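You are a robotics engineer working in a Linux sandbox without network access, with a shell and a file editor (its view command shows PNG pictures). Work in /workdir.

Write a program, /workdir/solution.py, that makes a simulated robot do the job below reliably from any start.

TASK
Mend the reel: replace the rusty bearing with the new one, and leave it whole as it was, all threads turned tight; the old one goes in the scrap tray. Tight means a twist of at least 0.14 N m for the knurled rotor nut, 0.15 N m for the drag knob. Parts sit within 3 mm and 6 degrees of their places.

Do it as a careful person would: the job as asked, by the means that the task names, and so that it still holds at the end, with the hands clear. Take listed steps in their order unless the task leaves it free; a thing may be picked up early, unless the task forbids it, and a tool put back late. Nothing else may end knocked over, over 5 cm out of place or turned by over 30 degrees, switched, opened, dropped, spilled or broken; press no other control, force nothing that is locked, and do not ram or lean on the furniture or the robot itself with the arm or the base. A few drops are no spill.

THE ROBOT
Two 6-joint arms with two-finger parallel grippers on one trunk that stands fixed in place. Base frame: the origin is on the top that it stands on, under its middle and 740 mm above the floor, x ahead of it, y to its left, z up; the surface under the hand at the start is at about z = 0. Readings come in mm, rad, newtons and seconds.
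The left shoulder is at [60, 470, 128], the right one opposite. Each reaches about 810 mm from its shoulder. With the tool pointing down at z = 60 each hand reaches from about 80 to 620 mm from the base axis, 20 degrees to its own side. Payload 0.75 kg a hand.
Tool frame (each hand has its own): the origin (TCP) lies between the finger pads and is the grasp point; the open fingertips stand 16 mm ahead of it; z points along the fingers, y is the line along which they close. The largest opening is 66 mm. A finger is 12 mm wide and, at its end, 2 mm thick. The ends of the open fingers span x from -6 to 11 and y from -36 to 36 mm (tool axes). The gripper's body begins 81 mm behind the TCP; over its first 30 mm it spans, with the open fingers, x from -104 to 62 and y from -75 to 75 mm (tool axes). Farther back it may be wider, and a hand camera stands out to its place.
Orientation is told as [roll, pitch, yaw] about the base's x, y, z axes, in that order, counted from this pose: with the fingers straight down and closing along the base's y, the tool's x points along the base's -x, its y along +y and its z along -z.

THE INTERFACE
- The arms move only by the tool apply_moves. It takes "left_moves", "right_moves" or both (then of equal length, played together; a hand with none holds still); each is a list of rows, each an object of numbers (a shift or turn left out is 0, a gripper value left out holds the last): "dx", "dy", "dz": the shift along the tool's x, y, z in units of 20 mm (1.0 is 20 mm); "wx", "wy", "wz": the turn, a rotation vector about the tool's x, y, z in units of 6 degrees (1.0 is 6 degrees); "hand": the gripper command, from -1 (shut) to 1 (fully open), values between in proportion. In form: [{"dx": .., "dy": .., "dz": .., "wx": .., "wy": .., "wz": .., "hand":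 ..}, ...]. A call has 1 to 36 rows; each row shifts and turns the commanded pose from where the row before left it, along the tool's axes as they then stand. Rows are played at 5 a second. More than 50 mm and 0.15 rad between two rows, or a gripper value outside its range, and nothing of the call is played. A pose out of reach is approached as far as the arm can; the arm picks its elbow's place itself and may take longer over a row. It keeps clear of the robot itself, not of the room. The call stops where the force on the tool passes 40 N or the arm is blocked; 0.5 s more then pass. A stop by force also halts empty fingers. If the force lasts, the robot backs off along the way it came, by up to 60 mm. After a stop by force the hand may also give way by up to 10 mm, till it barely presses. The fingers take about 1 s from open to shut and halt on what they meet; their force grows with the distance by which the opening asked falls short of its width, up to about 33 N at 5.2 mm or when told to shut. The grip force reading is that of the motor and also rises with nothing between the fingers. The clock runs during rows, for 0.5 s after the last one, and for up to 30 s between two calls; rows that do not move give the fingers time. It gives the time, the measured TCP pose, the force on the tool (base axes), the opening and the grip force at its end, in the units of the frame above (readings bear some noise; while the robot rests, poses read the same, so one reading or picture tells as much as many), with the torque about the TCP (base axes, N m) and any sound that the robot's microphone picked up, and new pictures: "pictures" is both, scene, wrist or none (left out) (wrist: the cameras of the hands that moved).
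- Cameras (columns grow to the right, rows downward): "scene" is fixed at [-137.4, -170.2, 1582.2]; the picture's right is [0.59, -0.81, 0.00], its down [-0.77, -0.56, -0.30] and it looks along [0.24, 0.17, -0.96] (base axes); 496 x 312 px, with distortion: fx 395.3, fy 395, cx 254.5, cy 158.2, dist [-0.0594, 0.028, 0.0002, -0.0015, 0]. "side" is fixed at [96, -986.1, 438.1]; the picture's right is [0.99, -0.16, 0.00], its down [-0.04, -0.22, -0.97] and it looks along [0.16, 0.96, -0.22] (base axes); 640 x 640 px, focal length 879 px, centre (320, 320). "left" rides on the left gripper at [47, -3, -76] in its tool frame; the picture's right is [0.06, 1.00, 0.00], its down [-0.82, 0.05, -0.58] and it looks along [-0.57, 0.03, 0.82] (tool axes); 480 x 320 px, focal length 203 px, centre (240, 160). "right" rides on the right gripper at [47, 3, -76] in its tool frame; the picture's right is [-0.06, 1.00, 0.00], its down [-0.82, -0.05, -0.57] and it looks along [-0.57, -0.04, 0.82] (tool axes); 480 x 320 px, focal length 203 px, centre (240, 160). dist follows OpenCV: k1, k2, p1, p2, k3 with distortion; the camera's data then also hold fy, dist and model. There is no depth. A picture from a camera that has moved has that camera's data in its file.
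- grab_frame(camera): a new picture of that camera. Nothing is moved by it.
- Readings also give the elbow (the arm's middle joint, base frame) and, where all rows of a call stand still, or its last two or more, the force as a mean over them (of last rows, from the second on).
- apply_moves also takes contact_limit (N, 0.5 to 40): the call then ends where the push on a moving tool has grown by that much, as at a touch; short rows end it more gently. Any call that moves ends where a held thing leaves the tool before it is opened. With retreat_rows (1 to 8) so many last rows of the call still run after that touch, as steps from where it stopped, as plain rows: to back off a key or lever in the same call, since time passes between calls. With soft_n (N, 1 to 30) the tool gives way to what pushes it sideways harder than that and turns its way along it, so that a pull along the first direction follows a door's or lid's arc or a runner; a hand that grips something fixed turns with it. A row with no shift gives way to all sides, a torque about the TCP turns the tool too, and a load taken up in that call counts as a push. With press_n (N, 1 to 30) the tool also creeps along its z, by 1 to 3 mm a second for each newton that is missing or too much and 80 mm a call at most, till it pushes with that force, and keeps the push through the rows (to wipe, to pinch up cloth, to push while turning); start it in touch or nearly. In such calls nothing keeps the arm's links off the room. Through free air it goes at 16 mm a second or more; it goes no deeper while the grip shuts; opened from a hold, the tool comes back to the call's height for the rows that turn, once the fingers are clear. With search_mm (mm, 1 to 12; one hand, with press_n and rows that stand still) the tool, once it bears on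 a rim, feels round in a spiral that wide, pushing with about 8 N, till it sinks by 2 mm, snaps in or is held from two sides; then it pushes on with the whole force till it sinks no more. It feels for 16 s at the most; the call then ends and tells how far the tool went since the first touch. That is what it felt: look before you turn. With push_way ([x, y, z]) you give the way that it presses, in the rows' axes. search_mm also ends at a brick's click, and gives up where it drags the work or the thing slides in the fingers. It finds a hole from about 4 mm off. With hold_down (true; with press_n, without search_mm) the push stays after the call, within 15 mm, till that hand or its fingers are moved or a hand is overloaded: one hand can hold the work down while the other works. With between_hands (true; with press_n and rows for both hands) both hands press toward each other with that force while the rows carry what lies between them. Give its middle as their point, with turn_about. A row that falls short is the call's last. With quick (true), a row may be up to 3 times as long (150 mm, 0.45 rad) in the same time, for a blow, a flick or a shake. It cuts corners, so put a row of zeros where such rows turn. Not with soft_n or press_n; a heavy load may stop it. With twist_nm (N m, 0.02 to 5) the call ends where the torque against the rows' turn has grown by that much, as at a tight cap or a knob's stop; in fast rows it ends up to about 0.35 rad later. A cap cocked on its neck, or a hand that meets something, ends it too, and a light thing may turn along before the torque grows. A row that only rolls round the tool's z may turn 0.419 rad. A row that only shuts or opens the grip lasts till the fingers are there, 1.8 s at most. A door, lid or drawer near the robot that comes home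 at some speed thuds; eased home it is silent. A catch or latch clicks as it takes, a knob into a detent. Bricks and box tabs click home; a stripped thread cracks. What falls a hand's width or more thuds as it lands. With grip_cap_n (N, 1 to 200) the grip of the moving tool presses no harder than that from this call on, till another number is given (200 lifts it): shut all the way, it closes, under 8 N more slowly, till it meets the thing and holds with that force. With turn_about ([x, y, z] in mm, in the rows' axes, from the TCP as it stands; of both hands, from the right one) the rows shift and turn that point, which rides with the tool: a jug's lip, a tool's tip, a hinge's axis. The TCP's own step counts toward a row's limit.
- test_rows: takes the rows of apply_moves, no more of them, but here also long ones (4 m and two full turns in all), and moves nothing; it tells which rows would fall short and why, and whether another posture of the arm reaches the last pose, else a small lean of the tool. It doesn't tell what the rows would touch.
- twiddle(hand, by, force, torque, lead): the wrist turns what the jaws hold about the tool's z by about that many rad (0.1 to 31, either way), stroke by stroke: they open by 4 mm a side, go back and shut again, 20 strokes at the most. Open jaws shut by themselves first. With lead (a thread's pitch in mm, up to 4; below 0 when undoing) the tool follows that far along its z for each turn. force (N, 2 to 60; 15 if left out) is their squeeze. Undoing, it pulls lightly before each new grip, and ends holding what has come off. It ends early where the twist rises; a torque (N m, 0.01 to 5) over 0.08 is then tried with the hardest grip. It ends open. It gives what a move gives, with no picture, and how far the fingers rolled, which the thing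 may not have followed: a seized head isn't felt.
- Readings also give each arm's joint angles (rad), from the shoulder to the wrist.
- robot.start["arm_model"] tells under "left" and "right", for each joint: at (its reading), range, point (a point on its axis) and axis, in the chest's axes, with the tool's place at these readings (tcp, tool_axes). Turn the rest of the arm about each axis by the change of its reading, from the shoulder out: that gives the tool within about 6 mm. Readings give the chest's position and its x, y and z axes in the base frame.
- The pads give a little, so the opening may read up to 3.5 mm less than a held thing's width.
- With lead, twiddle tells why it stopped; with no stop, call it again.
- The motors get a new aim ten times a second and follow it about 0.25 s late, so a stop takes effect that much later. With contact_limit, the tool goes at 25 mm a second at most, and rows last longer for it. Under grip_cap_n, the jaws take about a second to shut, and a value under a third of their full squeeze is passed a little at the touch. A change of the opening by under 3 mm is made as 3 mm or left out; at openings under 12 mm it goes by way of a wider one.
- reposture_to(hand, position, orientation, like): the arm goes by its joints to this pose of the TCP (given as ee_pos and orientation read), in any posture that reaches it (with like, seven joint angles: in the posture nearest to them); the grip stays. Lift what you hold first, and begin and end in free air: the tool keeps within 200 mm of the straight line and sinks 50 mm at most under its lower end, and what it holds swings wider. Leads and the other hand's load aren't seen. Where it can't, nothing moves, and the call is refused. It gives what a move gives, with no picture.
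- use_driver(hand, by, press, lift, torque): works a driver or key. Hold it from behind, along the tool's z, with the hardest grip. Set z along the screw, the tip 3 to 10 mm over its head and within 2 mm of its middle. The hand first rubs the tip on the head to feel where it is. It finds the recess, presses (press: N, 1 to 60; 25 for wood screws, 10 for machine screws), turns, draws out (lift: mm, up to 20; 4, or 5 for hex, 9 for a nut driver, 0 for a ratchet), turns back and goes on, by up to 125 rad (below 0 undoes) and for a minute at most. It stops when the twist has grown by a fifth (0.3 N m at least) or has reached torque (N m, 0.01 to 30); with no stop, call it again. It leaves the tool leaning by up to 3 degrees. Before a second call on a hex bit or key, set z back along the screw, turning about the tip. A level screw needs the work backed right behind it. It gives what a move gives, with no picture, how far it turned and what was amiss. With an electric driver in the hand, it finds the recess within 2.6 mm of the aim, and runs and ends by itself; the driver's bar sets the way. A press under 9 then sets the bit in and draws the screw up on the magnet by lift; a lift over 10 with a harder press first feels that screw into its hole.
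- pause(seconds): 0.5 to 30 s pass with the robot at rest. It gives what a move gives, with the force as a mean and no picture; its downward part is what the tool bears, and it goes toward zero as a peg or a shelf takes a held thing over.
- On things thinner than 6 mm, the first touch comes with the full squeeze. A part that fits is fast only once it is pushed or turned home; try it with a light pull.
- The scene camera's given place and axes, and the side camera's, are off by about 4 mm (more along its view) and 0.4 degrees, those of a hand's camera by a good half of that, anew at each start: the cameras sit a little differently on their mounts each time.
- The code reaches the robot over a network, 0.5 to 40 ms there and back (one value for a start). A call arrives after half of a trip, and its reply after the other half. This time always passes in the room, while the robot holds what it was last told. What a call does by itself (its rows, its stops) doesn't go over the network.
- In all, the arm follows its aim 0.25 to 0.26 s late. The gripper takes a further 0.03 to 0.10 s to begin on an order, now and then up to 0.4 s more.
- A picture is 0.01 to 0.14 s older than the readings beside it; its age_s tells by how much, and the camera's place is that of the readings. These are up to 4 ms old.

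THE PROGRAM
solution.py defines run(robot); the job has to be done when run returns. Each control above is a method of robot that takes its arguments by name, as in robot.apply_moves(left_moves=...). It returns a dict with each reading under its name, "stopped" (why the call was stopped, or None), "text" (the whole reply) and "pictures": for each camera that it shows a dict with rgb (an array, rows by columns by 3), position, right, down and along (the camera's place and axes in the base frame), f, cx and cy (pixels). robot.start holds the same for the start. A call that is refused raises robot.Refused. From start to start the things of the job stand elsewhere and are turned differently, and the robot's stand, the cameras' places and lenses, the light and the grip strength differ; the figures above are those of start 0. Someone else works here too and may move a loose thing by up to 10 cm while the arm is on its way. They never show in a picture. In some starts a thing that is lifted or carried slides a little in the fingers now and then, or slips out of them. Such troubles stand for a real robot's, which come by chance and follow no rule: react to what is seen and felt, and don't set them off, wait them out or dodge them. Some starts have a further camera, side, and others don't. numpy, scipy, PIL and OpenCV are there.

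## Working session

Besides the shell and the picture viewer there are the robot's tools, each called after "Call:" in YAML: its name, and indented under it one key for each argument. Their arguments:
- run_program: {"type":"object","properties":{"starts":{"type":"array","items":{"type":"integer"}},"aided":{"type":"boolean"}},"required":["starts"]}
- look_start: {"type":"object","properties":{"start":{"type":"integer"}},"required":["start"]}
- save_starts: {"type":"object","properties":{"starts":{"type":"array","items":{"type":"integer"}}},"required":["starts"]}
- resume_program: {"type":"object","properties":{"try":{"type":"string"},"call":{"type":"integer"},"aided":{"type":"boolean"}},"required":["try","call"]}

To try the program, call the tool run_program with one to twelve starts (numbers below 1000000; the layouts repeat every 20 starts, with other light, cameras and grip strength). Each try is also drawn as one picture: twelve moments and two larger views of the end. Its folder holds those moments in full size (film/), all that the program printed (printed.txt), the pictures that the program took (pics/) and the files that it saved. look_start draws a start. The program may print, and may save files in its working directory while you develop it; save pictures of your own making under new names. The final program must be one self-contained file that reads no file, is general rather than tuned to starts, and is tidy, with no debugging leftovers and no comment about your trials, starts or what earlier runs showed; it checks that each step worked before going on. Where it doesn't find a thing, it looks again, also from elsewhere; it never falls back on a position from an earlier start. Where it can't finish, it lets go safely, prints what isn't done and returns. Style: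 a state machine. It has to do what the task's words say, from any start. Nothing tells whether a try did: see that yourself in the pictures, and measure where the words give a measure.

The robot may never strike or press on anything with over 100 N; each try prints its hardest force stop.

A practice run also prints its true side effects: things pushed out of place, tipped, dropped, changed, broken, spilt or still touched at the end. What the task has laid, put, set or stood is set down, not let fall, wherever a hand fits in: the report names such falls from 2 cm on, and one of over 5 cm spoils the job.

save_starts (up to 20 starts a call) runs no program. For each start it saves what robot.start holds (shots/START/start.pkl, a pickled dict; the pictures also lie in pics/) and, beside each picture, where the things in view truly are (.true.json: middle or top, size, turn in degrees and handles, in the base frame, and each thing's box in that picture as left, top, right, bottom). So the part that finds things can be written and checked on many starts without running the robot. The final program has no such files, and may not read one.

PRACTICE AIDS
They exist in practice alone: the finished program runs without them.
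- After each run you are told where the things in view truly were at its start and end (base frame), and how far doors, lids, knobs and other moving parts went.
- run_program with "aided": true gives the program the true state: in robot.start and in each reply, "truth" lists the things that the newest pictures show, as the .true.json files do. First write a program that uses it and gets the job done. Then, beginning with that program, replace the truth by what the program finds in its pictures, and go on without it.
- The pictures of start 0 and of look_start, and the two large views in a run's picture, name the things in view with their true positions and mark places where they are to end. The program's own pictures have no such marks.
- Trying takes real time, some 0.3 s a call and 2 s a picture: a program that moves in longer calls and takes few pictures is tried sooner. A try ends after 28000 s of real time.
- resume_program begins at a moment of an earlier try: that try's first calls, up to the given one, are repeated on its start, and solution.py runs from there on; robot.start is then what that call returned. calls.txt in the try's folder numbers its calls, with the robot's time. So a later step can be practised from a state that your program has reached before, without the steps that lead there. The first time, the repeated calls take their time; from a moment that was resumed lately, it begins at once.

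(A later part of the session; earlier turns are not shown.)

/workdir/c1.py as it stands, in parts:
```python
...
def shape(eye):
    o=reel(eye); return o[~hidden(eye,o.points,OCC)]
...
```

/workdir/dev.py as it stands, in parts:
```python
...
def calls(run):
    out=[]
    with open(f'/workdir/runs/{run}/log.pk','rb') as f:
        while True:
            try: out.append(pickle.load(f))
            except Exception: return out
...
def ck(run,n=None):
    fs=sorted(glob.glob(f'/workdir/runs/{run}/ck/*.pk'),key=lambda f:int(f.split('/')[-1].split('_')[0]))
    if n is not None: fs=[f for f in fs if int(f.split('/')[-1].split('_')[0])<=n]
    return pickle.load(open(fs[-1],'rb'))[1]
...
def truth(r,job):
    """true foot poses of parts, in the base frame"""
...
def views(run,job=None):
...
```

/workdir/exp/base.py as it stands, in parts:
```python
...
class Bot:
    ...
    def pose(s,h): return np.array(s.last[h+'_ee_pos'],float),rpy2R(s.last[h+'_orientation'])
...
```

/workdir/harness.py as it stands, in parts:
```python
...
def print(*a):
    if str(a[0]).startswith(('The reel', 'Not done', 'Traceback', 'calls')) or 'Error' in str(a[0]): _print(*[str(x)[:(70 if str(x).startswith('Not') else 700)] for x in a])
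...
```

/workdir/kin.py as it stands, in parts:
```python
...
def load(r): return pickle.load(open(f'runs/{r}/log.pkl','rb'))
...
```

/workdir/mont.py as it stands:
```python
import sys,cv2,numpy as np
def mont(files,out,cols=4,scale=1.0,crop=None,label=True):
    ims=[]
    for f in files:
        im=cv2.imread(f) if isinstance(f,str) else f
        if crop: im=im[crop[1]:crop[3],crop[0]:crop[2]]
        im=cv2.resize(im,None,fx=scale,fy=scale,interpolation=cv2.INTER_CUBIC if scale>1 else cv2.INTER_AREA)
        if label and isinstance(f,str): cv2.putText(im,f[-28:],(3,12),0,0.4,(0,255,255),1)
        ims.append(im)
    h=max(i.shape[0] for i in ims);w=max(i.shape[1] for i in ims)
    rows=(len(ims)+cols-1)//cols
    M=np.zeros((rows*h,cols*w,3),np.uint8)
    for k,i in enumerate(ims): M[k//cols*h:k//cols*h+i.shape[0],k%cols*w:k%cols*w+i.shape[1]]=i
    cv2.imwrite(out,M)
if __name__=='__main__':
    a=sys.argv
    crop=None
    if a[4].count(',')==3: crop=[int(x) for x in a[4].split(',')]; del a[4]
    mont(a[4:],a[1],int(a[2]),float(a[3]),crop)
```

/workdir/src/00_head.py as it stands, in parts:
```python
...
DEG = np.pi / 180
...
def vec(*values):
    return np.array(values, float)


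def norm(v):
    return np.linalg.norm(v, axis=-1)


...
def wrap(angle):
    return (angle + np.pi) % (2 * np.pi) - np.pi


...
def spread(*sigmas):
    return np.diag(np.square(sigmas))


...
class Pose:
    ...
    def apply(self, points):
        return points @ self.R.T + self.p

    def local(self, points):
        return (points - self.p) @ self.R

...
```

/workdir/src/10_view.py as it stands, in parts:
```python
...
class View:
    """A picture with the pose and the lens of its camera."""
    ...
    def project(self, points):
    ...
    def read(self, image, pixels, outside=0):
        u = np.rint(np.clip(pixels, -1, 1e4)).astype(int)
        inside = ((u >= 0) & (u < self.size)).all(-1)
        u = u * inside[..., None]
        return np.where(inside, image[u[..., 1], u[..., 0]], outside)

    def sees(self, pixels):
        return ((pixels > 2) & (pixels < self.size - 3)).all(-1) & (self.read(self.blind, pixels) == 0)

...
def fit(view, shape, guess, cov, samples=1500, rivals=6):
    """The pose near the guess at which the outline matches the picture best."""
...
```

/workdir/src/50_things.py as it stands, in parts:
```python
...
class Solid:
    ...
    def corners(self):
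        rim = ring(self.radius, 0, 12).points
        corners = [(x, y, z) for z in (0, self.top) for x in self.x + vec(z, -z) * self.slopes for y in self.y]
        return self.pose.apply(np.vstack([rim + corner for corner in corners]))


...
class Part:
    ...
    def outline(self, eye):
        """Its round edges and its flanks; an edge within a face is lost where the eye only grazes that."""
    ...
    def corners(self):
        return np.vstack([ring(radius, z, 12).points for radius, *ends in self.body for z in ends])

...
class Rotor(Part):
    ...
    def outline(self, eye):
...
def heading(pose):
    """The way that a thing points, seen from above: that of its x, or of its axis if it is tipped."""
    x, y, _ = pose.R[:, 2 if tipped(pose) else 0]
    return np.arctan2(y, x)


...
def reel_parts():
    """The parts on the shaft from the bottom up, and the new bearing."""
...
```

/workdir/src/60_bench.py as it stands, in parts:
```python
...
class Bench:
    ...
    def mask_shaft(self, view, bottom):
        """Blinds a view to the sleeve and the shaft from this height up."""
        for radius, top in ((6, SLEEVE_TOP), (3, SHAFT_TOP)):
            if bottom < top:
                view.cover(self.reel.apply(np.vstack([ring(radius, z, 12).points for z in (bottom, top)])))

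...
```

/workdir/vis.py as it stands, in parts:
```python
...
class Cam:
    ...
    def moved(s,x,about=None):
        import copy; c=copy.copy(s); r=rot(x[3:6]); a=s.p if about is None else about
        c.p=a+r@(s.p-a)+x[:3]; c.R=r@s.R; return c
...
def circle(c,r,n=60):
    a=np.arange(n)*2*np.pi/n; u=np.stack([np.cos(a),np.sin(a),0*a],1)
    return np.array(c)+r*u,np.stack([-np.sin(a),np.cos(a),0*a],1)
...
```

```bash
cd /workdir; sed -n 161,260p runs/031_start71/detail.txt | cut -c1-190; cat mo.py; ls runs/031_start71/o | tr '\n' ' '
```

```text
#447 t=618 pick_up rotor
  grasp left [182.5 248.2  28.4] [-0.8  0. ] gap 16.0
  #450 sight rotor sup 0.69 n 145 [-0.  -0.1 -0.1] [-0.1 -0.2  0.2] at [181.3 248.1   0.3] tilt 0
  #452 sight rotor sup 0.70 n 141 [ 0.  -0.2 -0.7] [ 0.2 -0.1  0.6] at [181.4 247.9  -0.5] tilt 1
  #460 creep False | st [-105.5  151.9   27.1] [-0.2  0. ] F [ 1.6 -0.7  2.5] Tz 0.03 w 65.8 0.1
  #466 STOP stopped in row 1 (left hand): the held thing left the tool; the commanded pose is now the  
  #466 TROUBLE the left arm was stopped in row 1 (left hand): the held thing left the tool; the commanded pose is now the measured one | st [-107.9  151.3   69. ] [-0.1 -0.1] F [ 0.3 -0.8  0
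#466 t=640 recover rotor
#469 t=643 miss rotor
  #470 resting rotor sup 0.65 n 146 [-0.8 -2.2  0.7] [0. 0. 0.] at [179.2 275.3   0.7] tilt 1
  #470 resting rotor sup 0.67 n 47 [38.3 40.  37.6] [0. 0. 0.] at [370.8 315.   37.6] tilt 118
  #470 resting rotor sup 0.57 n 39 [-22.9 -49.4  23.9] [0. 0. 0.] at [354.6  95.6  30.6] tilt 62
  #470 resting rotor sup 0.60 n 57 [-7.9 36.3 35.2] [0. 0. 0.] at [382.1 306.3  35.2] tilt 124
  #470 resting rotor sup 0.62 n 63 [-0.9 -6.3 24.8] [0. 0. 0.] at [279.1 288.7  24.8] tilt 59
  #470 resting rotor sup 0.60 n 40 [-1.3 12.9 23.7] [0. 0. 0.] at [321.2 172.9  30.4] tilt 64
  evidence 10.9 [178.9 275.1  30.7] far 175
  evidence 2.3 [375.2 282.4  18.4] far 288
  evidence 2.7 [304.7 288.2  40.4] far 208
#470 t=644 search rotor
#470 t=644 inspect rotor
  #473 align reel sup 0.64 n 77 [ 0.1  0.4 -0. ] [ 0.1 -0.1  0. ]
  #473 resting rotor sup 0.65 n 135 [0.4 0.9 0.6] [0. 0. 0.] at [179.3 275.9   0.6] tilt 0
  evidence 15.7 [179.2 276.   30.6] far 171
#473 t=669 pick_up rotor
  grasp left [180.3 276.5  28.6] [28.4  0. ] gap 38.1
  #476 sight rotor sup 0.62 n 133 [ 0.  -0.9 -0.2] [ 0.4 -0.4 -1.6] at [179.3 275.1   0.4] tilt 1
  #478 sight rotor sup 0.55 n 112 [ 0.3  0.  -0.2] [-0.1 -0.3  0. ] at [179.5 275.1   0.2] tilt 1
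  #485 creep False | st [-108.7  179.5   27.9] [26.9  0.1] F [ 0.2 -1.4  2.2] Tz -0.01 w 65.5 0.0
  #488 check_hold rotor sup 0.58 n 105 [ 0.8  0.1 -0.2] [-0.3 -0.1  2.7] held [ 0.5 -0.2 27.8] -0.6
  #488 check_hold rotor sup 0.61 n 101 [0.8 0.2 0.1] [ 1.2 -2.7  1.3] held [ 0.4 -0.2 27.4] -3.6
#488 t=690 deliver rotor
#488 t=690 slide_on rotor
  #490 align reel sup 0.62 n 57 [-0.1 -0.3 -0.2] [-0.  0. -0.]
  #490 check_hold rotor sup 0.62 n 114 [-0.4  0.1 -0.3] [0.8 3.7 2.2] held [ 0.8 -0.1 27.7] 0.2
  #532 creep True foot [ 0.2 -0.  89.4] | st [  0.9   0.1 117.2] [-3.2  0.2] F [-1.7  1.6 18.5] Tz -0.04 w 54.6 33.4
#532 t=728 let_go rotor
  #535 align reel sup 0.84 n 155 [0.3 0.3 0.1] [ 0. -0.  0.]
  #535 sight rotor sup 0.67 n 134 [ 0.3 -0.2 -0.9] [-0.4 -0.3  1.8] at [289.6  95.8  89.1] tilt 0
#535 t=732 pick_up rotor nut
  grasp left [164.7 154.3  39.7] [14.7  0. ] gap 14.9
  #538 sight rotor nut sup 0.90 n 88 [-0.5 -0.4  0.5] [0.1 0.3 0. ] at [164.  154.    1.2] tilt 1
  #540 sight rotor nut sup 0.85 n 87 [-0.1  0.1 -0.6] [ 0.2 -0.  -0. ] at [163.9 154.1   0.6] tilt 1
  #547 creep False | st [-124.7   57.4   39.8] [14.5  0.1] F [ 0.7 -0.7  2.1] Tz 0.03 w 43.4 0.0
  #550 check_hold rotor nut sup 0.80 n 70 [1.1 0.2 0.2] [ 0.7 -2.4 -0. ] held [-0.6 -0.  38.8] -1.8
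#550 t=750 deliver rotor nut
#550 t=750 slide_on rotor nut
  #552 align reel sup 0.85 n 107 [-0.  -0.4 -0. ] [-0.1 -0.  -0. ]
  #552 check_hold rotor nut sup 0.83 n 74 [ 0.   0.  -1.2] [-0.3  2.   0. ] held [-0.6 -0.  40.1] 0.2
  #582 creep True foot [  0.1  -0.  125.1] | st [ -0.7  -0.  165.1] [0.1 0.2] F [-0.5  2.6 17.7] Tz 0.04 w 26.0 32.6
#582 t=777 screw_on rotor nut
  #584 turn False 5.423 | st [  1.3  -0.1 164.4] [-207.4   -0.4] F [ 0.3 -2.2 10.5] Tz 0.06 w 26.0 33.0
  #590 turn False 4.591 | st [ -0.5   0.5 161.4] [-207.8   -0.4] F [ 0.4 -0.8  2.9] Tz 0.01 w 26.3 16.0
  #595 turn False 3.759 | st [  0.7  -0.2 161.2] [-207.8   -0.3] F [ 0.3 -2.4 -0.7] Tz 0.02 w 26.6 12.2
  #603 turn False 2.929 | st [  0.2   0.1 160.5] [-207.4    0.1] F [ 0.7 -2.6 -1.8] Tz 0.04 w 26.3 16.3
  #608 turn False 2.098 | st [  0.4   0.  160.2] [-207.5   -0.3] F [ 1.9 -4.1  0.2] Tz 0.05 w 26.3 15.5
  #612 turn False 1.27 | st [  0.5   0.1 159.7] [-207.4   -0.4] F [-0.8 -0.3  0. ] Tz 0.05 w 26.3 15.9
  #616 turn False 0.441 | st [  0.5  -0.  159. ] [-207.7   -0.6] F [-1.3 -1.  -0.1] Tz 0.06 w 26.3 16.0
  #620 STOP stopped in row 17 (left hand): the torque grew by the amount asked; the commanded pose is  
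  #620 turn True 0.044 | st [  0.1   0.5 158.5] [-51.9   0.4] F [0.5 1.4 0.3] Tz -0.26 w 26.6 16.3
#621 t=859 tighten rotor nut
  #626 turn False 0.044 | st [ -1.   -0.1 158.5] [ 1.3 -0.3] F [-1.3  2.  -1.4] Tz 0.21 w 26.3 25.2
  #627 turn False 0.042 | st [ -1.   -0.1 158.5] [ 0.4 -0.2] F [-2.7  2.  -0.8] Tz 0.27 w 26.3 25.5
  #628 turn False 0.04 | st [ -1.   -0.1 158.5] [-0.4 -0.3] F [-1.3  2.  -3.2] Tz 0.26 w 26.3 25.2
  #629 turn False 0.037 | st [ -1.   -0.1 158.5] [-1.3 -0.3] F [-1.6  1.6 -4. ] Tz 0.25 w 26.3 25.6
  #630 turn False 0.034 | st [ -1.   -0.1 158.5] [-2.2 -0.3] F [-2.2  2.1 -3.6] Tz 0.22 w 26.3 26.0
  #631 turn False 0.031 | st [ -1.   -0.1 158.5] [-3.4 -0.3] F [-1.6  2.9 -5.2] Tz 0.3 w 26.3 25.3
  #632 turn False 0.029 | st [ -1.   -0.  158.4] [-4.2 -0.4] F [-0.6 -0.8  1.2] Tz 0.28 w 26.3 25.0
#632 t=868 let_go rotor nut
  #635 align reel sup 0.88 n 154 [ 0.5 -0.2 -0.1] [-0.  -0.1 -0. ]
  #635 sight rotor nut sup 0.76 n 63 [-0.4  0.3  3.6] [-0.1 -0.3  0. ] at [288.9  96.3 122.6] tilt 0
#635 t=873 pick_up spool
  grasp left [356.6 217.3  44.9] [-29.2   0. ] gap 12.4
  #638 align reel sup 0.84 n 62 [ 0.4 -0.2  0.1] [-0.  -0.1  0. ]
  #638 sight spool sup 0.93 n 74 [ 0.1  0.4 -0.6] [-0.2 -0.7  0. ] at [355.7 218.1   0.4] tilt 1
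  #640 sight spool sup 0.99 n 79 [-0.3  0.2  0.2] [ 0.5  0.3 -0. ] at [355.3 218.4   0.6] tilt 0
  #647 creep False | st [ 66.3 122.1  44.8] [-29.1  -0. ] F [ 1.3 -0.9  1.8] Tz 0.03 w 66.1 0.0
  #650 check_hold spool sup 0.97 n 63 [-0.3  0.2 -0.2] [ 0.3  0.  -0. ] held [ 0.9  0.  44.2] -0.2
#650 t=892 deliver spool
#650 t=892 slide_on spool
  #652 align reel sup 0.82 n 63 [0.  0.1 0.2] [ 0.  0. -0.]
  #652 check_hold spool sup 0.94 n 63 [-0.9  0.1 -2.4] [-0.  2.  0.] held [ 1.7  0.1 46.6] 1.8
  #684 creep True foot [  0.5  -0.4 125.4] | st [  0.5   0.  172. ] [0.7 2.1] F [-0.2 -0.6 18.1] Tz 0.03 w 55.7 32.7
#684 t=921 let_go spool
  #687 align reel sup 0.91 n 213 [0.  0.1 0. ] [0.  0.  0.1]
  #687 sight spool sup 0.89 n 68 [ 0.9  0.  -0.4] [ 0.1 -1.   0. ] at [290.2  96.  125.6] tilt 1
#687 t=924 pick_up drag pack
  grasp left [163.9  89.2  18.8] [-134.5    0. ] gap 22.3
  #690 sight drag pack sup 0.88 n 72 [ 1.  -0.8  0. ] [ 0.  -0.1 -0. ] at [165.7  89.2  -0.7] tilt 0
  #692 sight drag pack sup 0.95 n 81 [ 0.1 -0.  -0.3] [ 0.1 -0.  -0. ] at [165.8  89.2  -1. ] tilt 0
  #697 creep False | st [-124.5   -7.2   18.6] [-134.6    0.2] F [ 0.6 -1.3  1.7] Tz -0.01 w 47.6 0.0
  #700 check_hold drag pack sup 0.94 n 62 [-0.3 -0.3  0.2] [-1.5  1.5 -0. ] held [ 0.2 -0.  19. ] -1.8
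#700 t=943 deliver drag pack
#700 t=943 slide_on drag pack
  #702 align reel sup 0.86 n 132 [ 0.3 -0.2 -0.2] [ 0. -0.  0.]
  #702 check_hold drag pack sup 0.89 n 59 [-0.3  0.  -0. ] [-0.   3.4  0. ] held [ 0.5  0.  19. ] 1.5
  #721 creep True foot [  0.2  -0.5 170.7] | st [  0.   -0.3 189.8] [0.2 2. ] F [ 1.2  0.3 19.2] Tz -0.01 w 30.5 33.1
#721 t=965 let_go drag pack
  #724 align reel sup 0.85 n 200 [ 0.  -0.3 -0.1] [ 0.  -0.   0.1]
  #724 sight drag pack sup 0.88 n 75 [-0.2 -0.2 -0.7] [-0.4  0.2  0. ] at [289.1  95.8 171.3] tilt 0
#724 t=969 pick_up drag knob
import sys,cv2,numpy as np
fs=[]
for a in sys.argv[1:]:
    if '_' in a: run=a
    else: fs.append(f'runs/{run}/o/{int(a):04d}.jpg')
ims=[cv2.resize(cv2.imread(f),(600,400),interpolation=cv2.INTER_AREA) for f in fs]
k=3 if len(ims)>4 else 2
while len(ims)%k: ims.append(0*ims[0])
cv2.imwrite('v/a.jpg',np.vstack([np.hstack(ims[i:i+k]) for i in range(0,len(ims),k)]))
0006.jpg 0010.jpg 0012.jpg 0015.jpg 0017.jpg 0019.jpg 0021.jpg 0024.jpg 0080.jpg 0082.jpg 0094.jpg 0098.jpg 0115.jpg 0117.jpg 0128.jpg 0131.jpg 0152.jpg 0154.jpg 0166.jpg 0169.jpg 0226.jpg 0228.jpg 0240.jpg 0243.jpg 0268.jpg 0270.jpg 0282.jpg 0285.jpg 0316.jpg 0318.jpg 0330.jpg 0334.jpg 0336.jpg 0338.jpg 0343.jpg 0345.jpg 0353.jpg 0355.jpg 0357.jpg 0368.jpg 0379.jpg 0382.jpg 0386.jpg 0388.jpg 0399.jpg 0401.jpg 0447.jpg 0450.jpg 0452.jpg 0470.jpg 0473.jpg 0476.jpg 0478.jpg 0488.jpg 0490.jpg 0535.jpg 0538.jpg 0540.jpg 0550.jpg 0552.jpg 0635.jpg 0638.jpg 0640.jpg 0650.jpg 0652.jpg 0687.jpg 0690.jpg 0692.jpg 0700.jpg 0702.jpg 0724.jpg 0727.jpg 0729.jpg 0741.jpg 0743.jpg 0814.jpg 
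```

```bash
cd /workdir; python mo.py 031_start71 535 552 635 652 687 702; python - <<'E'
import pickle
f=open('runs/031_start71/log.pk','rb')
while True:
    try: n,name,k,r=pickle.load(f)
    except EOFError: break
    if n>485 and r.get('pictures'):
        for t in r.get('truth',[]):
            if 'rotor' in t['name'] and 'nut' not in t['name']: print(n,{a:b for a,b in t.items() if a not in('box','name')})
E
```

```text
488 {'centre': [194.0, 266.0, 70.0], 'size': [88.0, 104.0, 60.0], 'yaw': -86.0, 'tilt': 0, 'foot_top_z': [39.0, 100.0]}
490 {'centre': [298.0, 86.0, 239.0], 'size': [88.0, 104.0, 60.0], 'yaw': -113.0, 'tilt': 4, 'foot_top_z': [205.0, 273.0]}
535 {'centre': [294.0, 85.0, 120.0], 'size': [88.0, 104.0, 60.0], 'yaw': -114.0, 'tilt': 0, 'foot_top_z': [90.0, 150.0]}
538 {'centre': [294.0, 85.0, 120.0], 'size': [88.0, 104.0, 60.0], 'yaw': -114.0, 'tilt': 0, 'foot_top_z': [90.0, 150.0]}
540 {'centre': [294.0, 85.0, 120.0], 'size': [88.0, 104.0, 60.0], 'yaw': -114.0, 'tilt': 0, 'foot_top_z': [90.0, 150.0]}
550 {'centre': [294.0, 85.0, 120.0], 'size': [88.0, 104.0, 60.0], 'yaw': -114.0, 'tilt': 0, 'foot_top_z': [90.0, 150.0]}
552 {'centre': [294.0, 85.0, 120.0], 'size': [88.0, 104.0, 60.0], 'yaw': -114.0, 'tilt': 0, 'foot_top_z': [90.0, 150.0]}
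635 {'centre': [294.0, 85.0, 120.0], 'size': [88.0, 104.0, 60.0], 'yaw': -114.0, 'tilt': 0, 'foot_top_z': [90.0, 150.0]}
638 {'centre': [294.0, 85.0, 120.0], 'size': [88.0, 104.0, 60.0], 'yaw': -114.0, 'tilt': 0, 'foot_top_z': [90.0, 150.0]}
640 {'centre': [294.0, 85.0, 120.0], 'size': [88.0, 104.0, 60.0], 'yaw': -114.0, 'tilt': 0, 'foot_top_z': [90.0, 150.0]}
650 {'centre': [294.0, 85.0, 120.0], 'size': [88.0, 104.0, 60.0], 'yaw': -114.0, 'tilt': 0, 'foot_top_z': [90.0, 150.0]}
652 {'centre': [294.0, 85.0, 120.0], 'size': [88.0, 104.0, 60.0], 'yaw': -114.0, 'tilt': 0, 'foot_top_z': [90.0, 150.0]}
687 {'centre': [294.0, 85.0, 120.0], 'size': [88.0, 104.0, 60.0], 'yaw': -114.0, 'tilt': 0, 'foot_top_z': [90.0, 150.0]}
690 {'centre': [294.0, 85.0, 120.0], 'size': [88.0, 104.0, 60.0], 'yaw': -114.0, 'tilt': 0, 'foot_top_z': [90.0, 150.0]}
692 {'centre': [294.0, 85.0, 120.0], 'size': [88.0, 104.0, 60.0], 'yaw': -114.0, 'tilt': 0, 'foot_top_z': [90.0, 150.0]}
700 {'centre': [294.0, 85.0, 120.0], 'size': [88.0, 104.0, 60.0], 'yaw': -114.0, 'tilt': 0, 'foot_top_z': [90.0, 150.0]}
702 {'centre': [294.0, 85.0, 120.0], 'size': [88.0, 104.0, 60.0], 'yaw': -114.0, 'tilt': 0, 'foot_top_z': [90.0, 150.0]}
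724 {'centre': [294.0, 85.0, 120.0], 'size': [88.0, 104.0, 60.0], 'yaw': -114.0, 'tilt': 0, 'foot_top_z': [90.0, 150.0]}
727 {'centre': [294.0, 85.0, 120.0], 'size': [88.0, 104.0, 60.0], 'yaw': -114.0, 'tilt': 0, 'foot_top_z': [90.0, 150.0]}
729 {'centre': [294.0, 85.0, 120.0], 'size': [88.0, 104.0, 60.0], 'yaw': -114.0, 'tilt': 0, 'foot_top_z': [90.0, 150.0]}
741 {'centre': [294.0, 85.0, 120.0], 'size': [88.0, 104.0, 60.0], 'yaw': -114.0, 'tilt': 0, 'foot_top_z': [90.0, 150.0]}
743 {'centre': [294.0, 85.0, 120.0], 'size': [88.0, 104.0, 60.0], 'yaw': -114.0, 'tilt': 0, 'foot_top_z': [90.0, 150.0]}
814 {'centre': [294.0, 85.0, 120.0], 'size': [88.0, 104.0, 60.0], 'yaw': -114.0, 'tilt': 0, 'foot_top_z': [90.0, 150.0]}
```

View /workdir/v/a.jpg

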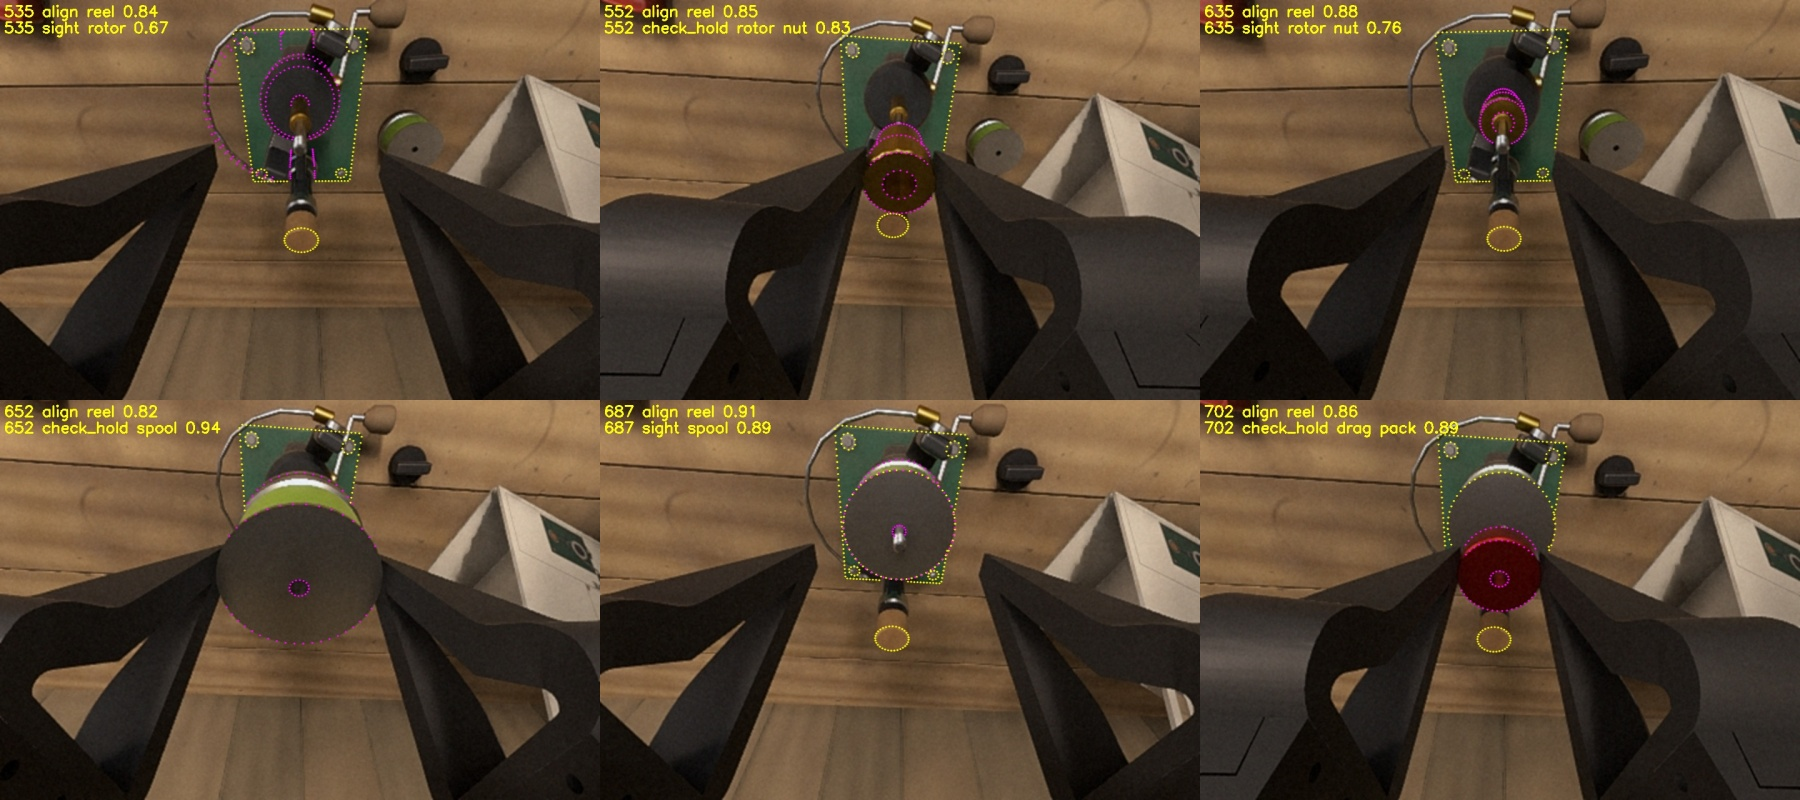

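```bash
cd /workdir; python mo.py 031_start71 452 473 478 488; cat src/10_view.py; cat dev.py | head -60
```

```text
# ---------------------------------------------------------------- pictures and outline fitting

class View:
    """A picture with the pose and the lens of its camera."""

    DIRECTIONS = 8

    def __init__(self, picture):
        self.rgb = np.asarray(picture["rgb"], np.float32)
        axes = np.array([picture["right"], picture["down"], picture["along"]], float).T
        self.pose = Pose(np.array(picture["position"], float), Rotation.from_matrix(axes).as_matrix())
        self.focal = vec(picture["f"], picture.get("fy", picture["f"]))
        self.centre = vec(picture["cx"], picture["cy"]) - 0.5
        self.dist = picture.get("dist")
        self.size = vec(*self.rgb.shape[1::-1])
        self.blind = np.zeros(self.rgb.shape[:2], np.uint8)
        self.channels, self.gaps = {}, {}

    def project(self, points):
        q = self.pose.local(points)
        xy = q[..., :2] / np.maximum(q[..., 2:], 1.0)
        if self.dist is not None:
            k1, k2, p1, p2, k3 = self.dist
            x, y = np.moveaxis(np.clip(xy, -1.5, 1.5), -1, 0)
            r = x * x + y * y
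            gain = 1 + r * (k1 + r * (k2 + r * k3))
            xy = np.stack([x * gain + 2 * p1 * x * y + p2 * (r + 2 * x * x),
                           y * gain + 2 * p2 * x * y + p1 * (r + 2 * y * y)], -1)
        return xy * self.focal + self.centre

    def on_level(self, pixels, z):
        """Where the rays through these pixels meet the level plane at height z."""
        xy = (np.reshape(pixels, (-1, 2)) - self.centre) / self.focal
        if self.dist is not None:
            xy = cv2.undistortPoints(xy[:, None], np.eye(3), np.array(self.dist, float))[:, 0]
        rays = np.c_[xy, np.ones(len(xy))] @ self.pose.R.T
        return self.pose.p + rays * (z - self.pose.p[2]) / np.minimum(rays[:, 2:], -1e-3)

    def read(self, image, pixels, outside=0):
        u = np.rint(np.clip(pixels, -1, 1e4)).astype(int)
        inside = ((u >= 0) & (u < self.size)).all(-1)
        u = u * inside[..., None]
        return np.where(inside, image[u[..., 1], u[..., 0]], outside)

    def sees(self, pixels):
        return ((pixels > 2) & (pixels < self.size - 3)).all(-1) & (self.read(self.blind, pixels) == 0)

    def silhouette(self, points):
        """A mask of what a convex thing with these corners hides."""
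        mask, points = np.zeros_like(self.blind), points[self.pose.local(points)[:, 2] > 5]
        if len(points):
            pixels = np.int32(np.rint(np.clip(self.project(points), -3000, 3000)))
            cv2.fillConvexPoly(mask, cv2.convexHull(pixels), 1)
        return mask

    def cover(self, points):
        self.blind |= self.silhouette(points)

    def colours(self, points):
        """Samples of the colours on a convex thing with these corners, and of those round it."""
        mask = self.silhouette(points)
        depth, gap = (cv2.distanceTransform(side, cv2.DIST_L2, 3) * (self.blind == 0) for side in (mask, 1 - mask))
        image = cv2.GaussianBlur(self.rgb, (0, 0), 0.8) + 12
        on, around = image[depth > 1.5], image[(gap > 2.5) & (gap < 3 + 0.35 * np.sqrt(mask.sum()))]
        return on[::len(on) // 200 + 1], around[::len(around) // 400 + 1]

    def channel(self, name):
        """The colour picture, or a map that is high on things of one hue."""
        if name not in self.channels:
            red, green, blue = np.moveaxis(self.rgb, -1, 0)
            level = cv2.GaussianBlur(self.rgb.mean(2), (0, 0), 4) + 20
            hues = {"green": green - red, "red": red - 1.8 * green, "blue": blue - red}
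            image = self.rgb if name == "any" else hues[name][..., None]
            self.channels[name] = image * (100 / level)[..., None]
        return self.channels[name]

    def gap_maps(self, name):
        """For each edge direction, the distance to the nearest such edge."""
        if name not in self.gaps:
            image = cv2.GaussianBlur(self.channel(name), (0, 0), 0.8)
            image = image.reshape(*self.blind.shape, -1)
            dx, dy = (cv2.Sobel(image, cv2.CV_32F, *d).reshape(image.shape) for d in ((1, 0), (0, 1)))
            best = np.argmax(dx * dx + dy * dy, 2)[..., None]
            dx, dy = (np.take_along_axis(d, best, 2)[..., 0] for d in (dx, dy))
            edges = cv2.Canny(dx.astype(np.int16), dy.astype(np.int16), 25, 50, L2gradient=True) > 0
            angle = np.arctan2(dy, dx)
            maps = []
            for k in range(self.DIRECTIONS):
                near = abs(wrap(2 * angle - k * 2 * np.pi / self.DIRECTIONS)) < 40 * DEG
                maps.append(cv2.distanceTransform(np.uint8(~(edges & near)), cv2.DIST_L2, 3))
            self.gaps[name] = np.minimum(maps, 20)
        return self.gaps[name]

    def edge_offsets(self, name, pixels, normals, reach):
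        """How far along each normal the likeliest edge lies; nan where there is none."""
        steps = np.arange(-reach - 1, reach + 1.01, 0.5)
        line = pixels[:, None] + normals[:, None] * steps[:, None]
        across = (normals[:, ::-1] * [1, -1])[:, None]
        profile = sum(cv2.remap(self.channel(name), np.float32(line + k * across), None, cv2.INTER_CUBIC,
                                borderMode=cv2.BORDER_REPLICATE) for k in (-1, 0, 1)) / 3
        slope = profile[:, 2:] - profile[:, :-2]
        slope = norm(slope) if name == "any" else -slope
        before, peak, after = slope[:, :-2], slope[:, 1:-1], slope[:, 2:]
        steps = steps[2:-2]
        merit = np.where((peak >= before) & (peak >= after) & (peak > 6),
                         np.sqrt(abs(peak)) * np.exp(-(steps / reach) ** 2), 0)
        at = np.arange(len(pixels)), merit.argmax(1)
        bend = np.minimum(before[at] - 2 * peak[at] + after[at], -1e-6)
        return np.where(merit[at] > 0, steps[at[1]] + 0.25 * (before[at] - after[at]) / bend, np.nan)


@dataclass
class Outline:
    """Points on a thing's edges, each with the edge's way (anticlockwise from above) and its channel."""
    points: np.ndarray
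    ways: np.ndarray
    kinds: np.ndarray

    def __add__(self, other):
        return Outline(np.r_[self.points, other.points], np.r_[self.ways, other.ways],
                       np.r_[self.kinds, other.kinds])

    def __getitem__(self, which):
        return Outline(self.points[which], self.ways[which], self.kinds[which])


def ring(radius, z, count=48, centre=(0, 0), kind="any"):
    angle = np.arange(count) * 2 * np.pi / count
    out = np.c_[np.cos(angle), np.sin(angle), 0 * angle]
    return Outline(vec(*centre, z) + radius * out, np.cross(UP, out), np.full(count, kind))


def edge(a, b, count, kind="any"):
    a, b = np.array(a, float), np.array(b, float)
    share = (np.arange(count)[:, None] + 0.5) / count
    return Outline(a + share * (b - a), np.tile((b - a) / norm(b - a), (count, 1)), np.full(count, kind))


def hidden(eye, points, cylinders):
    """Which points lie behind upright cylinders (x, y, radius, bottom, top), seen from eye."""
    ray = eye - points
    flat = np.square(ray[:, :2]).sum(1) + 1e-9
    result = np.zeros(len(points), bool)
    for x, y, radius, bottom, top in cylinders:
        start = points[:, :2] - (x, y)
        half = (start * ray[:, :2]).sum(1)
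        root = np.sqrt(np.maximum(half ** 2 - flat * (np.square(start).sum(1) - radius ** 2), 0))
        low, high = np.sort((vec(bottom, top)[:, None] - points[:, 2]) / (ray[:, 2] + 1e-9), 0)
        inside = np.minimum((root - half) / flat, high) - np.maximum(np.maximum((-root - half) / flat, low), 0)
        result |= inside * norm(ray) > 2.5
    return result


@dataclass
class Fit:
    pose: Pose
    support: float      # share of the outline in view that lies on edges
    count: int          # points that lie on edges
    weight: np.ndarray  # what the picture alone tells about the pose: information matrix ...
    pull: np.ndarray    # ... and information vector, about pose
    merit: float


def thinned(view, shape, pose):
    """The outline shape(eye) as the view has it, without points that fall together in the picture."""
    outline = shape(pose.local(view.pose.p))
    cells = np.rint(view.project(pose.apply(outline.points)) / 2)
    return outline[np.unique(cells, axis=0, return_index=True)[1]]


def outline_in_view(view, outline, pose):
    points = pose.apply(outline.points)
    pixels = view.project(points)
    ways = view.project(points + 0.1 * outline.ways @ pose.R.T) - pixels
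    return points, pixels, ways[:, ::-1] * [-1, 1] / (norm(ways)[:, None] + 1e-12)


def refine(view, shape, guess, cov, pose, reaches=(4, 3, 2, 2)):
    """Pulls the outline shape(eye) onto the picture's edges, held by the guess and its covariance."""
    prior = np.linalg.inv(cov)
    outline = thinned(view, shape, pose)
    for reach in reaches:
        points, pixels, normals = outline_in_view(view, outline, pose)
        seen = view.sees(pixels)
        offsets = np.full(len(pixels), np.nan)
        for kind in set(outline.kinds[seen]):
            which = seen & (outline.kinds == kind)
            offsets[which] = view.edge_offsets(kind, pixels[which], normals[which], reach)
        found = ~np.isnan(offsets)
        slope = np.stack([((view.project(points + 0.1 * axis) - pixels) * normals).sum(1) / 0.1
                          for axis in np.eye(3)], 1)
        jacobian = np.c_[slope, np.cross(points - pose.p, slope)][found]
        offsets, step = offsets[found], np.zeros(6)
        for width in (reach, reach / 2, reach / 4, reach / 4):
            trust = 1 / (1 + ((offsets - jacobian @ step) / width) ** 2) ** 2 / EDGE_NOISE ** 2
            weight = jacobian.T * trust @ jacobian
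            step = np.linalg.solve(weight + prior, jacobian.T @ (trust * offsets) + prior @ guess.minus(pose))
        pose = pose.moved(step)
        offsets = offsets - jacobian @ step
    count = int((abs(offsets) < 0.7).sum())
    away = pose.minus(guess)
    merit = np.exp(-(offsets / 0.7) ** 2).sum() - 0.4 * seen.sum() - 0.5 * away @ prior @ away
    return Fit(pose, count / max(seen.sum(), 1), count, weight, jacobian.T @ (trust * offsets), merit)


def fit(view, shape, guess, cov, samples=1500, rivals=6):
    """The pose near the guess at which the outline matches the picture best."""
    outline = thinned(view, shape, guess)
    draws = np.random.default_rng(0).standard_normal((samples, 6)) * 1.3
    draws[0] = 0
    twists = draws @ np.linalg.cholesky(cov).T
    points, _, normals = outline_in_view(view, outline, guess)
    turns = Rotation.from_rotvec(twists[:, 3:]).as_matrix()
    pixels = view.project((points - guess.p) @ turns.transpose(0, 2, 1) + (guess.p + twists[:, :3])[:, None])
    bins = np.rint(np.arctan2(normals[:, 1], normals[:, 0]) / np.pi * View.DIRECTIONS).astype(int) % View.DIRECTIONS
    gaps = np.zeros(pixels.shape[:2])
    for kind, k in set(zip(outline.kinds, bins)):
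        which = (outline.kinds == kind) & (bins == k)
        gaps[:, which] = view.read(view.gap_maps(kind)[k], pixels[:, which])
    score = np.where(view.sees(pixels), 1 / (1 + (gaps / 2.5) ** 2), 0.3).sum(1) - 0.2 * np.square(draws).sum(1)
    fits = []
    for _ in range(rivals):
        best = score.argmax()
        if score[best] == -np.inf:
            break
        fits.append(refine(view, shape, guess, cov, guess.moved(twists[best])))
        score[norm(pixels - pixels[best]).mean(1) < 2] = -np.inf
    return max(fits, key=lambda f: f.merit)


EDGE_NOISE = 0.7
import glob,pickle,sys,time
for f in sorted(glob.glob('/workdir/src/*.py')): exec(compile(open(f).read(),f,'exec'))
from mont import mont
np.set_printoptions(precision=2,suppress=True,linewidth=200)
def load(r): return pickle.load(open(f'/workdir/runs/{r}/log.pkl','rb'))
def rpy2R(o): return Rotation.from_euler('xyz',o).as_matrix()@TOOL_DOWN
def frames(run,h='left'):
    out=[]
    for i,(n,k,r,c) in enumerate(load(run)):
        if 'left_ee_pos' in r: last=r
        if h in r['pictures']: out.append((i,View(r['pictures'][h]),Pose(np.array(last[h+'_ee_pos'],float),rpy2R(last[h+'_orientation'])),last,r))
    return out
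def draw(v,sets,scale=2,crop=None,text=''):
    im=cv2.resize(np.uint8(v.rgb[...,::-1]),None,fx=scale,fy=scale,interpolation=cv2.INTER_CUBIC)
    for P,col in zip(sets,((0,255,255),(255,0,255),(255,255,0),(0,255,0))):
        for u in P:
            if abs(u).max()<2000: cv2.circle(im,tuple(int(x) for x in np.round(((u+.5)*scale-.5)*16)),14,col,-1,cv2.LINE_AA,4)
    if crop: im=im[crop[1]*scale:crop[3]*scale,crop[0]*scale:crop[2]*scale].copy()
    cv2.putText(im,text,(4,16),0,.5,(0,255,255),1); return im
def shown(v,shape,pose):
    u=v.project(pose.apply(shape(pose.local(v.pose.p)).points)); return u[v.sees(u)]
def gn(f,z,width,n=2,eps=1e-4):
    """f(z)->(pixel residuals, prior residuals)"""
    for _ in range(n):
        r,p=f(z); r0=np.r_[r,p]; Jm=np.stack([(np.concatenate(f(z+eps*e))-r0)/eps for e in np.eye(len(z))],1); d=np.zeros(len(z))
        for k in range(6):
            w=np.r_[1/(1+((r0+Jm@d)[:len(r)]/width)**2),np.ones(len(p))]
            H=Jm.T*w@Jm; d=-np.linalg.solve(H,Jm.T@(w*r0))
        z=z+d
    return z,f(z)[0],H
def calls(run):
    out=[]
    with open(f'/workdir/runs/{run}/log.pk','rb') as f:
        while True:
            try: out.append(pickle.load(f))
            except Exception: return out
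def decoded(r):
    r=dict(r); r['pictures']={c:dict(p,rgb=cv2.imdecode(p['rgb'],1)) for c,p in r['pictures'].items()}; return r
import types as _types
_mod=_types.ModuleType('sol'); sys.modules['sol']=_mod
for _n,_c in list(globals().items()):
    if isinstance(_c,type): setattr(_mod,_n,_c)
def ck(run,n=None):
    fs=sorted(glob.glob(f'/workdir/runs/{run}/ck/*.pk'),key=lambda f:int(f.split('/')[-1].split('_')[0]))
    if n is not None: fs=[f for f in fs if int(f.split('/')[-1].split('_')[0])<=n]
    return pickle.load(open(fs[-1],'rb'))[1]
TN={'reel rotor':'rotor','loaded spool':'spool','knurled rotor nut':'rotor nut'}
def truth(r,job):
    """true foot poses of parts, in the base frame"""
    out={}
    for t in r.get('truth',[]):
        n=TN.get(t['name'],t['name']); P=[p for p in job.bench.parts if p.name==n]
        if not P: continue
        c=np.array(t['centre'])-[0,0,P[0].height/2]; a=np.radians(t['yaw'])
        if n=='rotor': c=c-16*vec(np.cos(a),np.sin(a),0)
        out[n]=(upright(*c,a+np.pi/2),t['tilt'])
    return out
def views(run,job=None):
    job=job or ck(run)
    for n,name,k,r in calls(run):
```

View /workdir/v/a.jpg

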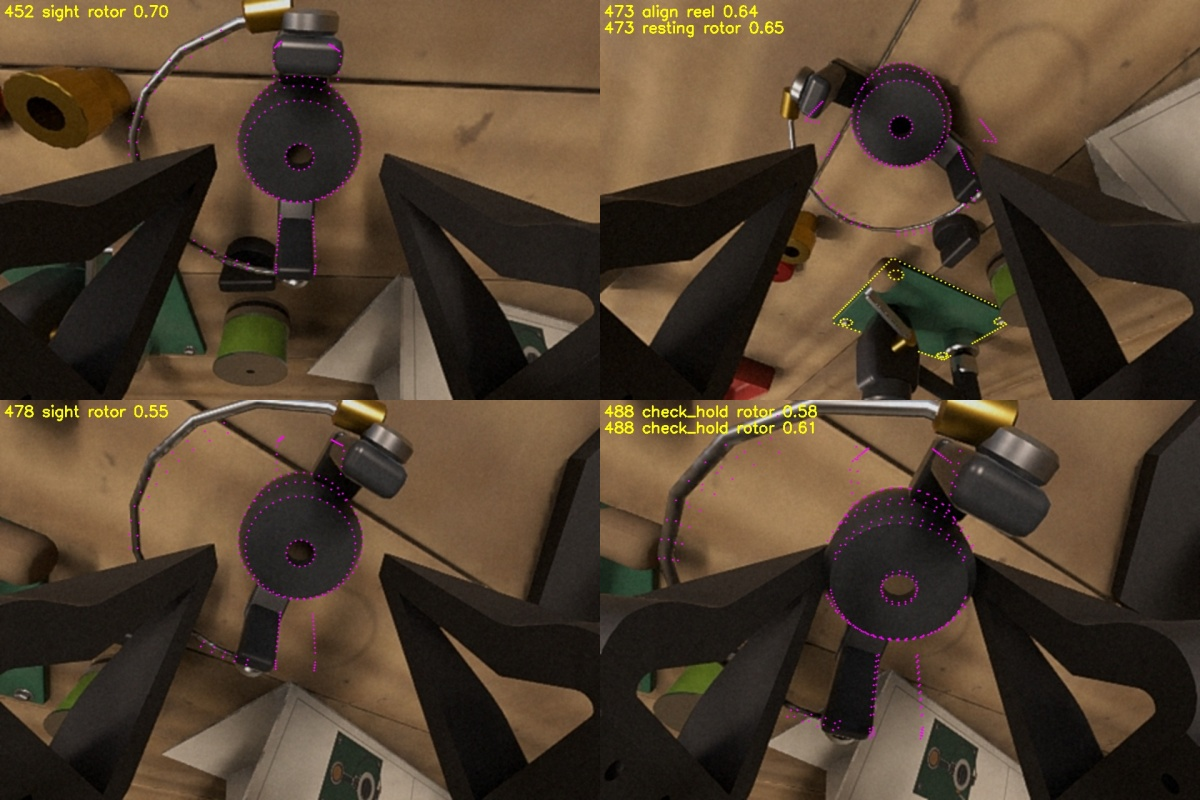

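```bash
cd /workdir; sed -n 58,100p dev.py; cat r5.py | head -50; ls runs/*/log.pk | wc -l; ls runs | cut -c1-3 | uniq -c | tr '\n' ' '
```

```text
def views(run,job=None):
    job=job or ck(run)
    for n,name,k,r in calls(run):
        if name!='apply_moves': continue
        for a in job.arms:
            if a.side in r['pictures']:
                r=decoded(r); a.readings=r; v=View(r['pictures'][a.side]); v.pose=a.calibration.camera(a.read); blind_fingers(v,a.tool,a.width)
                yield n,a,v,r
from r3 import *
import time
T=pickle.load(open('/tmp/rotor_tip.pk','rb')); ims=[]
for run,(P,c) in T.items():
    for d,n,v in c[:4]:
        t=time.time(); f=part.fit_resting(v,P*[1,1,0],11); e=Rotation.from_matrix(f.pose.R).as_euler('ZYZ')/DEG
        print(run,n,round(d),'sup %.2f'%f.support,f.count,e.round(),f.pose.apply(vec(0,-16,30)).round(),'low %.1f'%f.pose.apply(part.corners())[:,2].min(),'ev %.1f'%part.evidence(v,f),'%.1fs'%(time.time()-t))
        part.pose=f.pose
        ims.append(crop(v,f.pose,[part.outline(f.pose.local(v.pose.p)).points,f.pose.local(part.righting())] if part.toppled else [part.outline(f.pose.local(v.pose.p)).points]))
    print(part.righting()[::3].round())
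cv2.imwrite('v/a.jpg',np.vstack([np.hstack(ims[i:i+4]) for i in range(0,len(ims)-3,4)]))
100
      1 002       3 003       1 004       1 005       1 006       1 007       1 008       1 009       6 010       2 011       1 012       1 013       1 014       1 015       1 016       2 017       6 018       6 019       6 020       4 021      12 022      12 023      12 024      12 025       1 026      12 027      12 028       1 029       4 030      12 031 
```

```bash
cd /workdir; cat > y1.py <<'E'
from dev import *
import re
data=[]
for d in sorted(glob.glob('runs/0[23][0-9]_*/log.pk')):
    run=d.split('/')[1]
    if run[:3] not in ('022','023','024','025','027','031'): continue
    try: job=ck(run)
    except Exception as e: print(run,e); continue
    det=open(f'runs/{run}/detail.txt').read()
    want={int(m[0]):m[1] for m in re.findall(r'#(\d+) (sight|check_hold|resting) rotor sup',det)}
    reel=None
    for n,name,k,r in calls(run):
        for t in r.get('truth',[]):
            if t['name']=='loaded spool' and reel is None: reel=vec(*t['centre'][:2],0)
        if reel is not None: break
    for n,a,v,r in views(run,job):
        if n not in want: continue
        T=truth(r,job)
        if 'rotor' not in T or T['rotor'][1]>5: continue
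        P=T['rotor'][0]; P=Pose(P.p-reel+job.bench.reel.p*[1,1,0],P.R)
        if want[n]=='resting' and P.p[2]>20: continue
        if norm(P.p-v.pose.p)>260: continue
        if P.p[2]>80 and want[n]=='sight': job.bench.mask_shaft(v,P.p[2]+42)
        data.append((run,n,want[n],np.uint8(v.rgb),v.pose,v.focal,v.centre,v.blind,P,heading(job.bench.reel)))
    print(run,len(data),flush=True)
    if len(data)>900: break
pickle.dump([(a,b,c,cv2.imencode('.png',d)[1],e,f,g,cv2.imencode('.png',h)[1],i,j) for a,b,c,d,e,f,g,h,i,j in data],open('v/rotorviews.pk','wb'))
E
timeout 560 python y1.py | tail -3
```

```text
025_start42 189
025_start46 196
025_start47 196Traceback (most recent call last):
  File "/workdir/y1.py", line 20, in <module>
    P=T['rotor'][0]; P=Pose(P.p-reel+job.bench.reel.p*[1,1,0],P.R)
                                     ^^^^^^^^^^^^^^^^
AttributeError: 'NoneType' object has no attribute 'p'
```

```bash
cd /workdir; sed -i "s/    det=open/    if job.bench.reel is None: continue\n    det=open/" y1.py; timeout 560 python y1.py | tail -2
cat > y2.py <<'E'
from dev import *
D=pickle.load(open('v/rotorviews.pk','rb'))
def mk(d):
    v=View.__new__(View); v.rgb=np.float32(cv2.imdecode(d[3],1)); v.pose,v.focal,v.centre=d[4:7]; v.dist=None; v.size=vec(*v.rgb.shape[1::-1]); v.blind=cv2.imdecode(d[7],0); v.channels,v.gaps={},{}
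    return v
part=reel_parts()[0][1]
if __name__=='__main__':
    import collections
    print(collections.Counter(d[2] for d in D), np.percentile([d[9]/DEG for d in D],[0,25,50,75,100]))
    out=[]
    for d in D[::int(sys.argv[1])]:
        v=mk(d); P=d[8]
        f=fit(v,part.outline,P,spread(4,4,3,2*DEG,2*DEG,2*DEG),1500,4)
        ms={}
        for dl in (-48,-36,-24,-12,0,12,24,36,48):
            g=f.pose.moved(vec(0,0,0,0,0,dl*DEG)); h=fit(v,part.outline,g,spread(1,1,1,DEG,DEG,5*DEG),200,2)
            ms[dl]=(h.merit,wrap(heading(h.pose)-heading(P))/DEG,h.support)
        true=max((m for m in ms.values() if abs(m[1])<5),default=(-99,99,0)); false=max(m for m in ms.values() if abs(m[1])>8)
        out.append((true[0]-false[0],d[0],d[1],d[2],true,false))
    out.sort(key=lambda o:o[0])
    for o in out[:14]: print('%.1f'%o[0],*o[1:4],np.round(o[4],2),np.round(o[5],2))
    for k in ('sight','check_hold','resting'): print(k,np.percentile([o[0] for o in out if o[3]==k],[0,5,25,50,75]),'yaw err',np.percentile([o[4][1] for o in out if o[3]==k],[0,5,50,95,100]))
E
timeout 500 python y2.py 1
```

```text
031_start70 295
031_start71 308
Counter({'sight': 167, 'check_hold': 128, 'resting': 13}) [-0.34 -0.08  0.05  0.24  0.59]
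-4.7 031_start71 473 resting [37.47  1.11  0.68] [42.15 26.68  0.68]
-3.5 025_start40 290 resting [34.36  1.48  0.66] [37.83 25.08  0.66]
-3.1 024_start48 474 resting [ 3.56 -0.06  0.59] [6.61 9.95 0.85]
0.8 024_start48 294 check_hold [22.75 -0.6   0.61] [ 21.92 -18.97   0.58]
3.0 031_start66 460 sight [23.56  0.18  0.6 ] [ 20.55 -24.44   0.59]
5.0 022_start44 458 check_hold [29.02 -1.69  0.66] [24.01 23.37  0.6 ]
5.6 031_start71 478 sight [29.03 -0.61  0.63] [ 23.42 -24.34   0.59]
6.1 031_start66 296 sight [23.39  0.15  0.62] [17.26 26.06  0.59]
6.2 022_start30 283 check_hold [37.23  0.31  0.73] [ 31.05 -54.93   0.7 ]
6.3 031_start65 295 check_hold [45.71  0.63  0.77] [ 39.37 -15.83   0.74]
6.4 031_start71 490 check_hold [30.85 -1.65  0.67] [ 24.4  -13.63   0.6 ]
6.5 031_start71 488 check_hold [34.2  -0.42  0.66] [ 27.74 -24.14   0.64]
6.5 022_start26 458 check_hold [37.81 -0.62  0.71] [31.27 26.54  0.65]
6.9 024_start49 457 check_hold [26.1   0.04  0.64] [19.19 24.96  0.59]
sight [ 3.01 11.09 16.17 18.44 21.2 ] yaw err [-3.47 -0.97 -0.1   0.77  1.46]
check_hold [ 0.83  6.67 12.27 16.51 20.29] yaw err [-1.75 -1.04  0.11  0.79  1.24]
resting [-4.68 -3.96  7.46 14.48 16.81] yaw err [-3.69 -2.51  0.52  2.17  2.69]
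```

```bash
cd /workdir; cat > y3.py <<'E'
from y2 import *
def crop(v,P,pts,size=520,text=''):
    u=v.project(P.apply(part.corners())); c=(u.min(0)+u.max(0))/2; r=(u.max(0)-u.min(0)).max()/2*1.15
    s=size/(2*r); M=np.array([[s,0,-s*(c[0]-r)],[0,s,-s*(c[1]-r)]])
    im=cv2.warpAffine(np.uint8(255*(v.rgb[...,::-1]/255)**0.65),M,(size,size),flags=cv2.INTER_CUBIC)
    w=v.project(P.apply(pts))
    for q in w[v.sees(w)]: cv2.circle(im,tuple(int(x) for x in np.round((q@M[:,:2].T+M[:,2])*16)),20,(255,0,255),-1,cv2.LINE_AA,4)
    cv2.putText(im,text,(4,16),0,.5,(0,255,255),1); return im
def posed(d):
    v=mk(d); return v,fit(v,part.outline,d[8],spread(4,4,3,2*DEG,2*DEG,1*DEG),1500,4).pose
if __name__=='__main__':
    R=[d for d in D if d[2]=='resting']; S=[d for d in D if d[2]=='sight']; C=[d for d in D if d[2]=='check_hold']
    ims=[]
    for d in [x for x in D if (x[0],x[1]) in (('031_start71',473),('025_start40',290),('031_start66',460),('031_start71',535))]+[R[1],C[40]]:
        v,P=posed(d); ims.append(crop(v,P,part.outline(P.local(v.pose.p)).points,text='%s %d eye %s'%(d[0],d[1],P.local(v.pose.p).round())))
    cv2.imwrite('v/a.jpg',np.vstack([np.hstack(ims[i:i+3]) for i in (0,3)]))
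E
python y3.py
```

```text
(no output)
```

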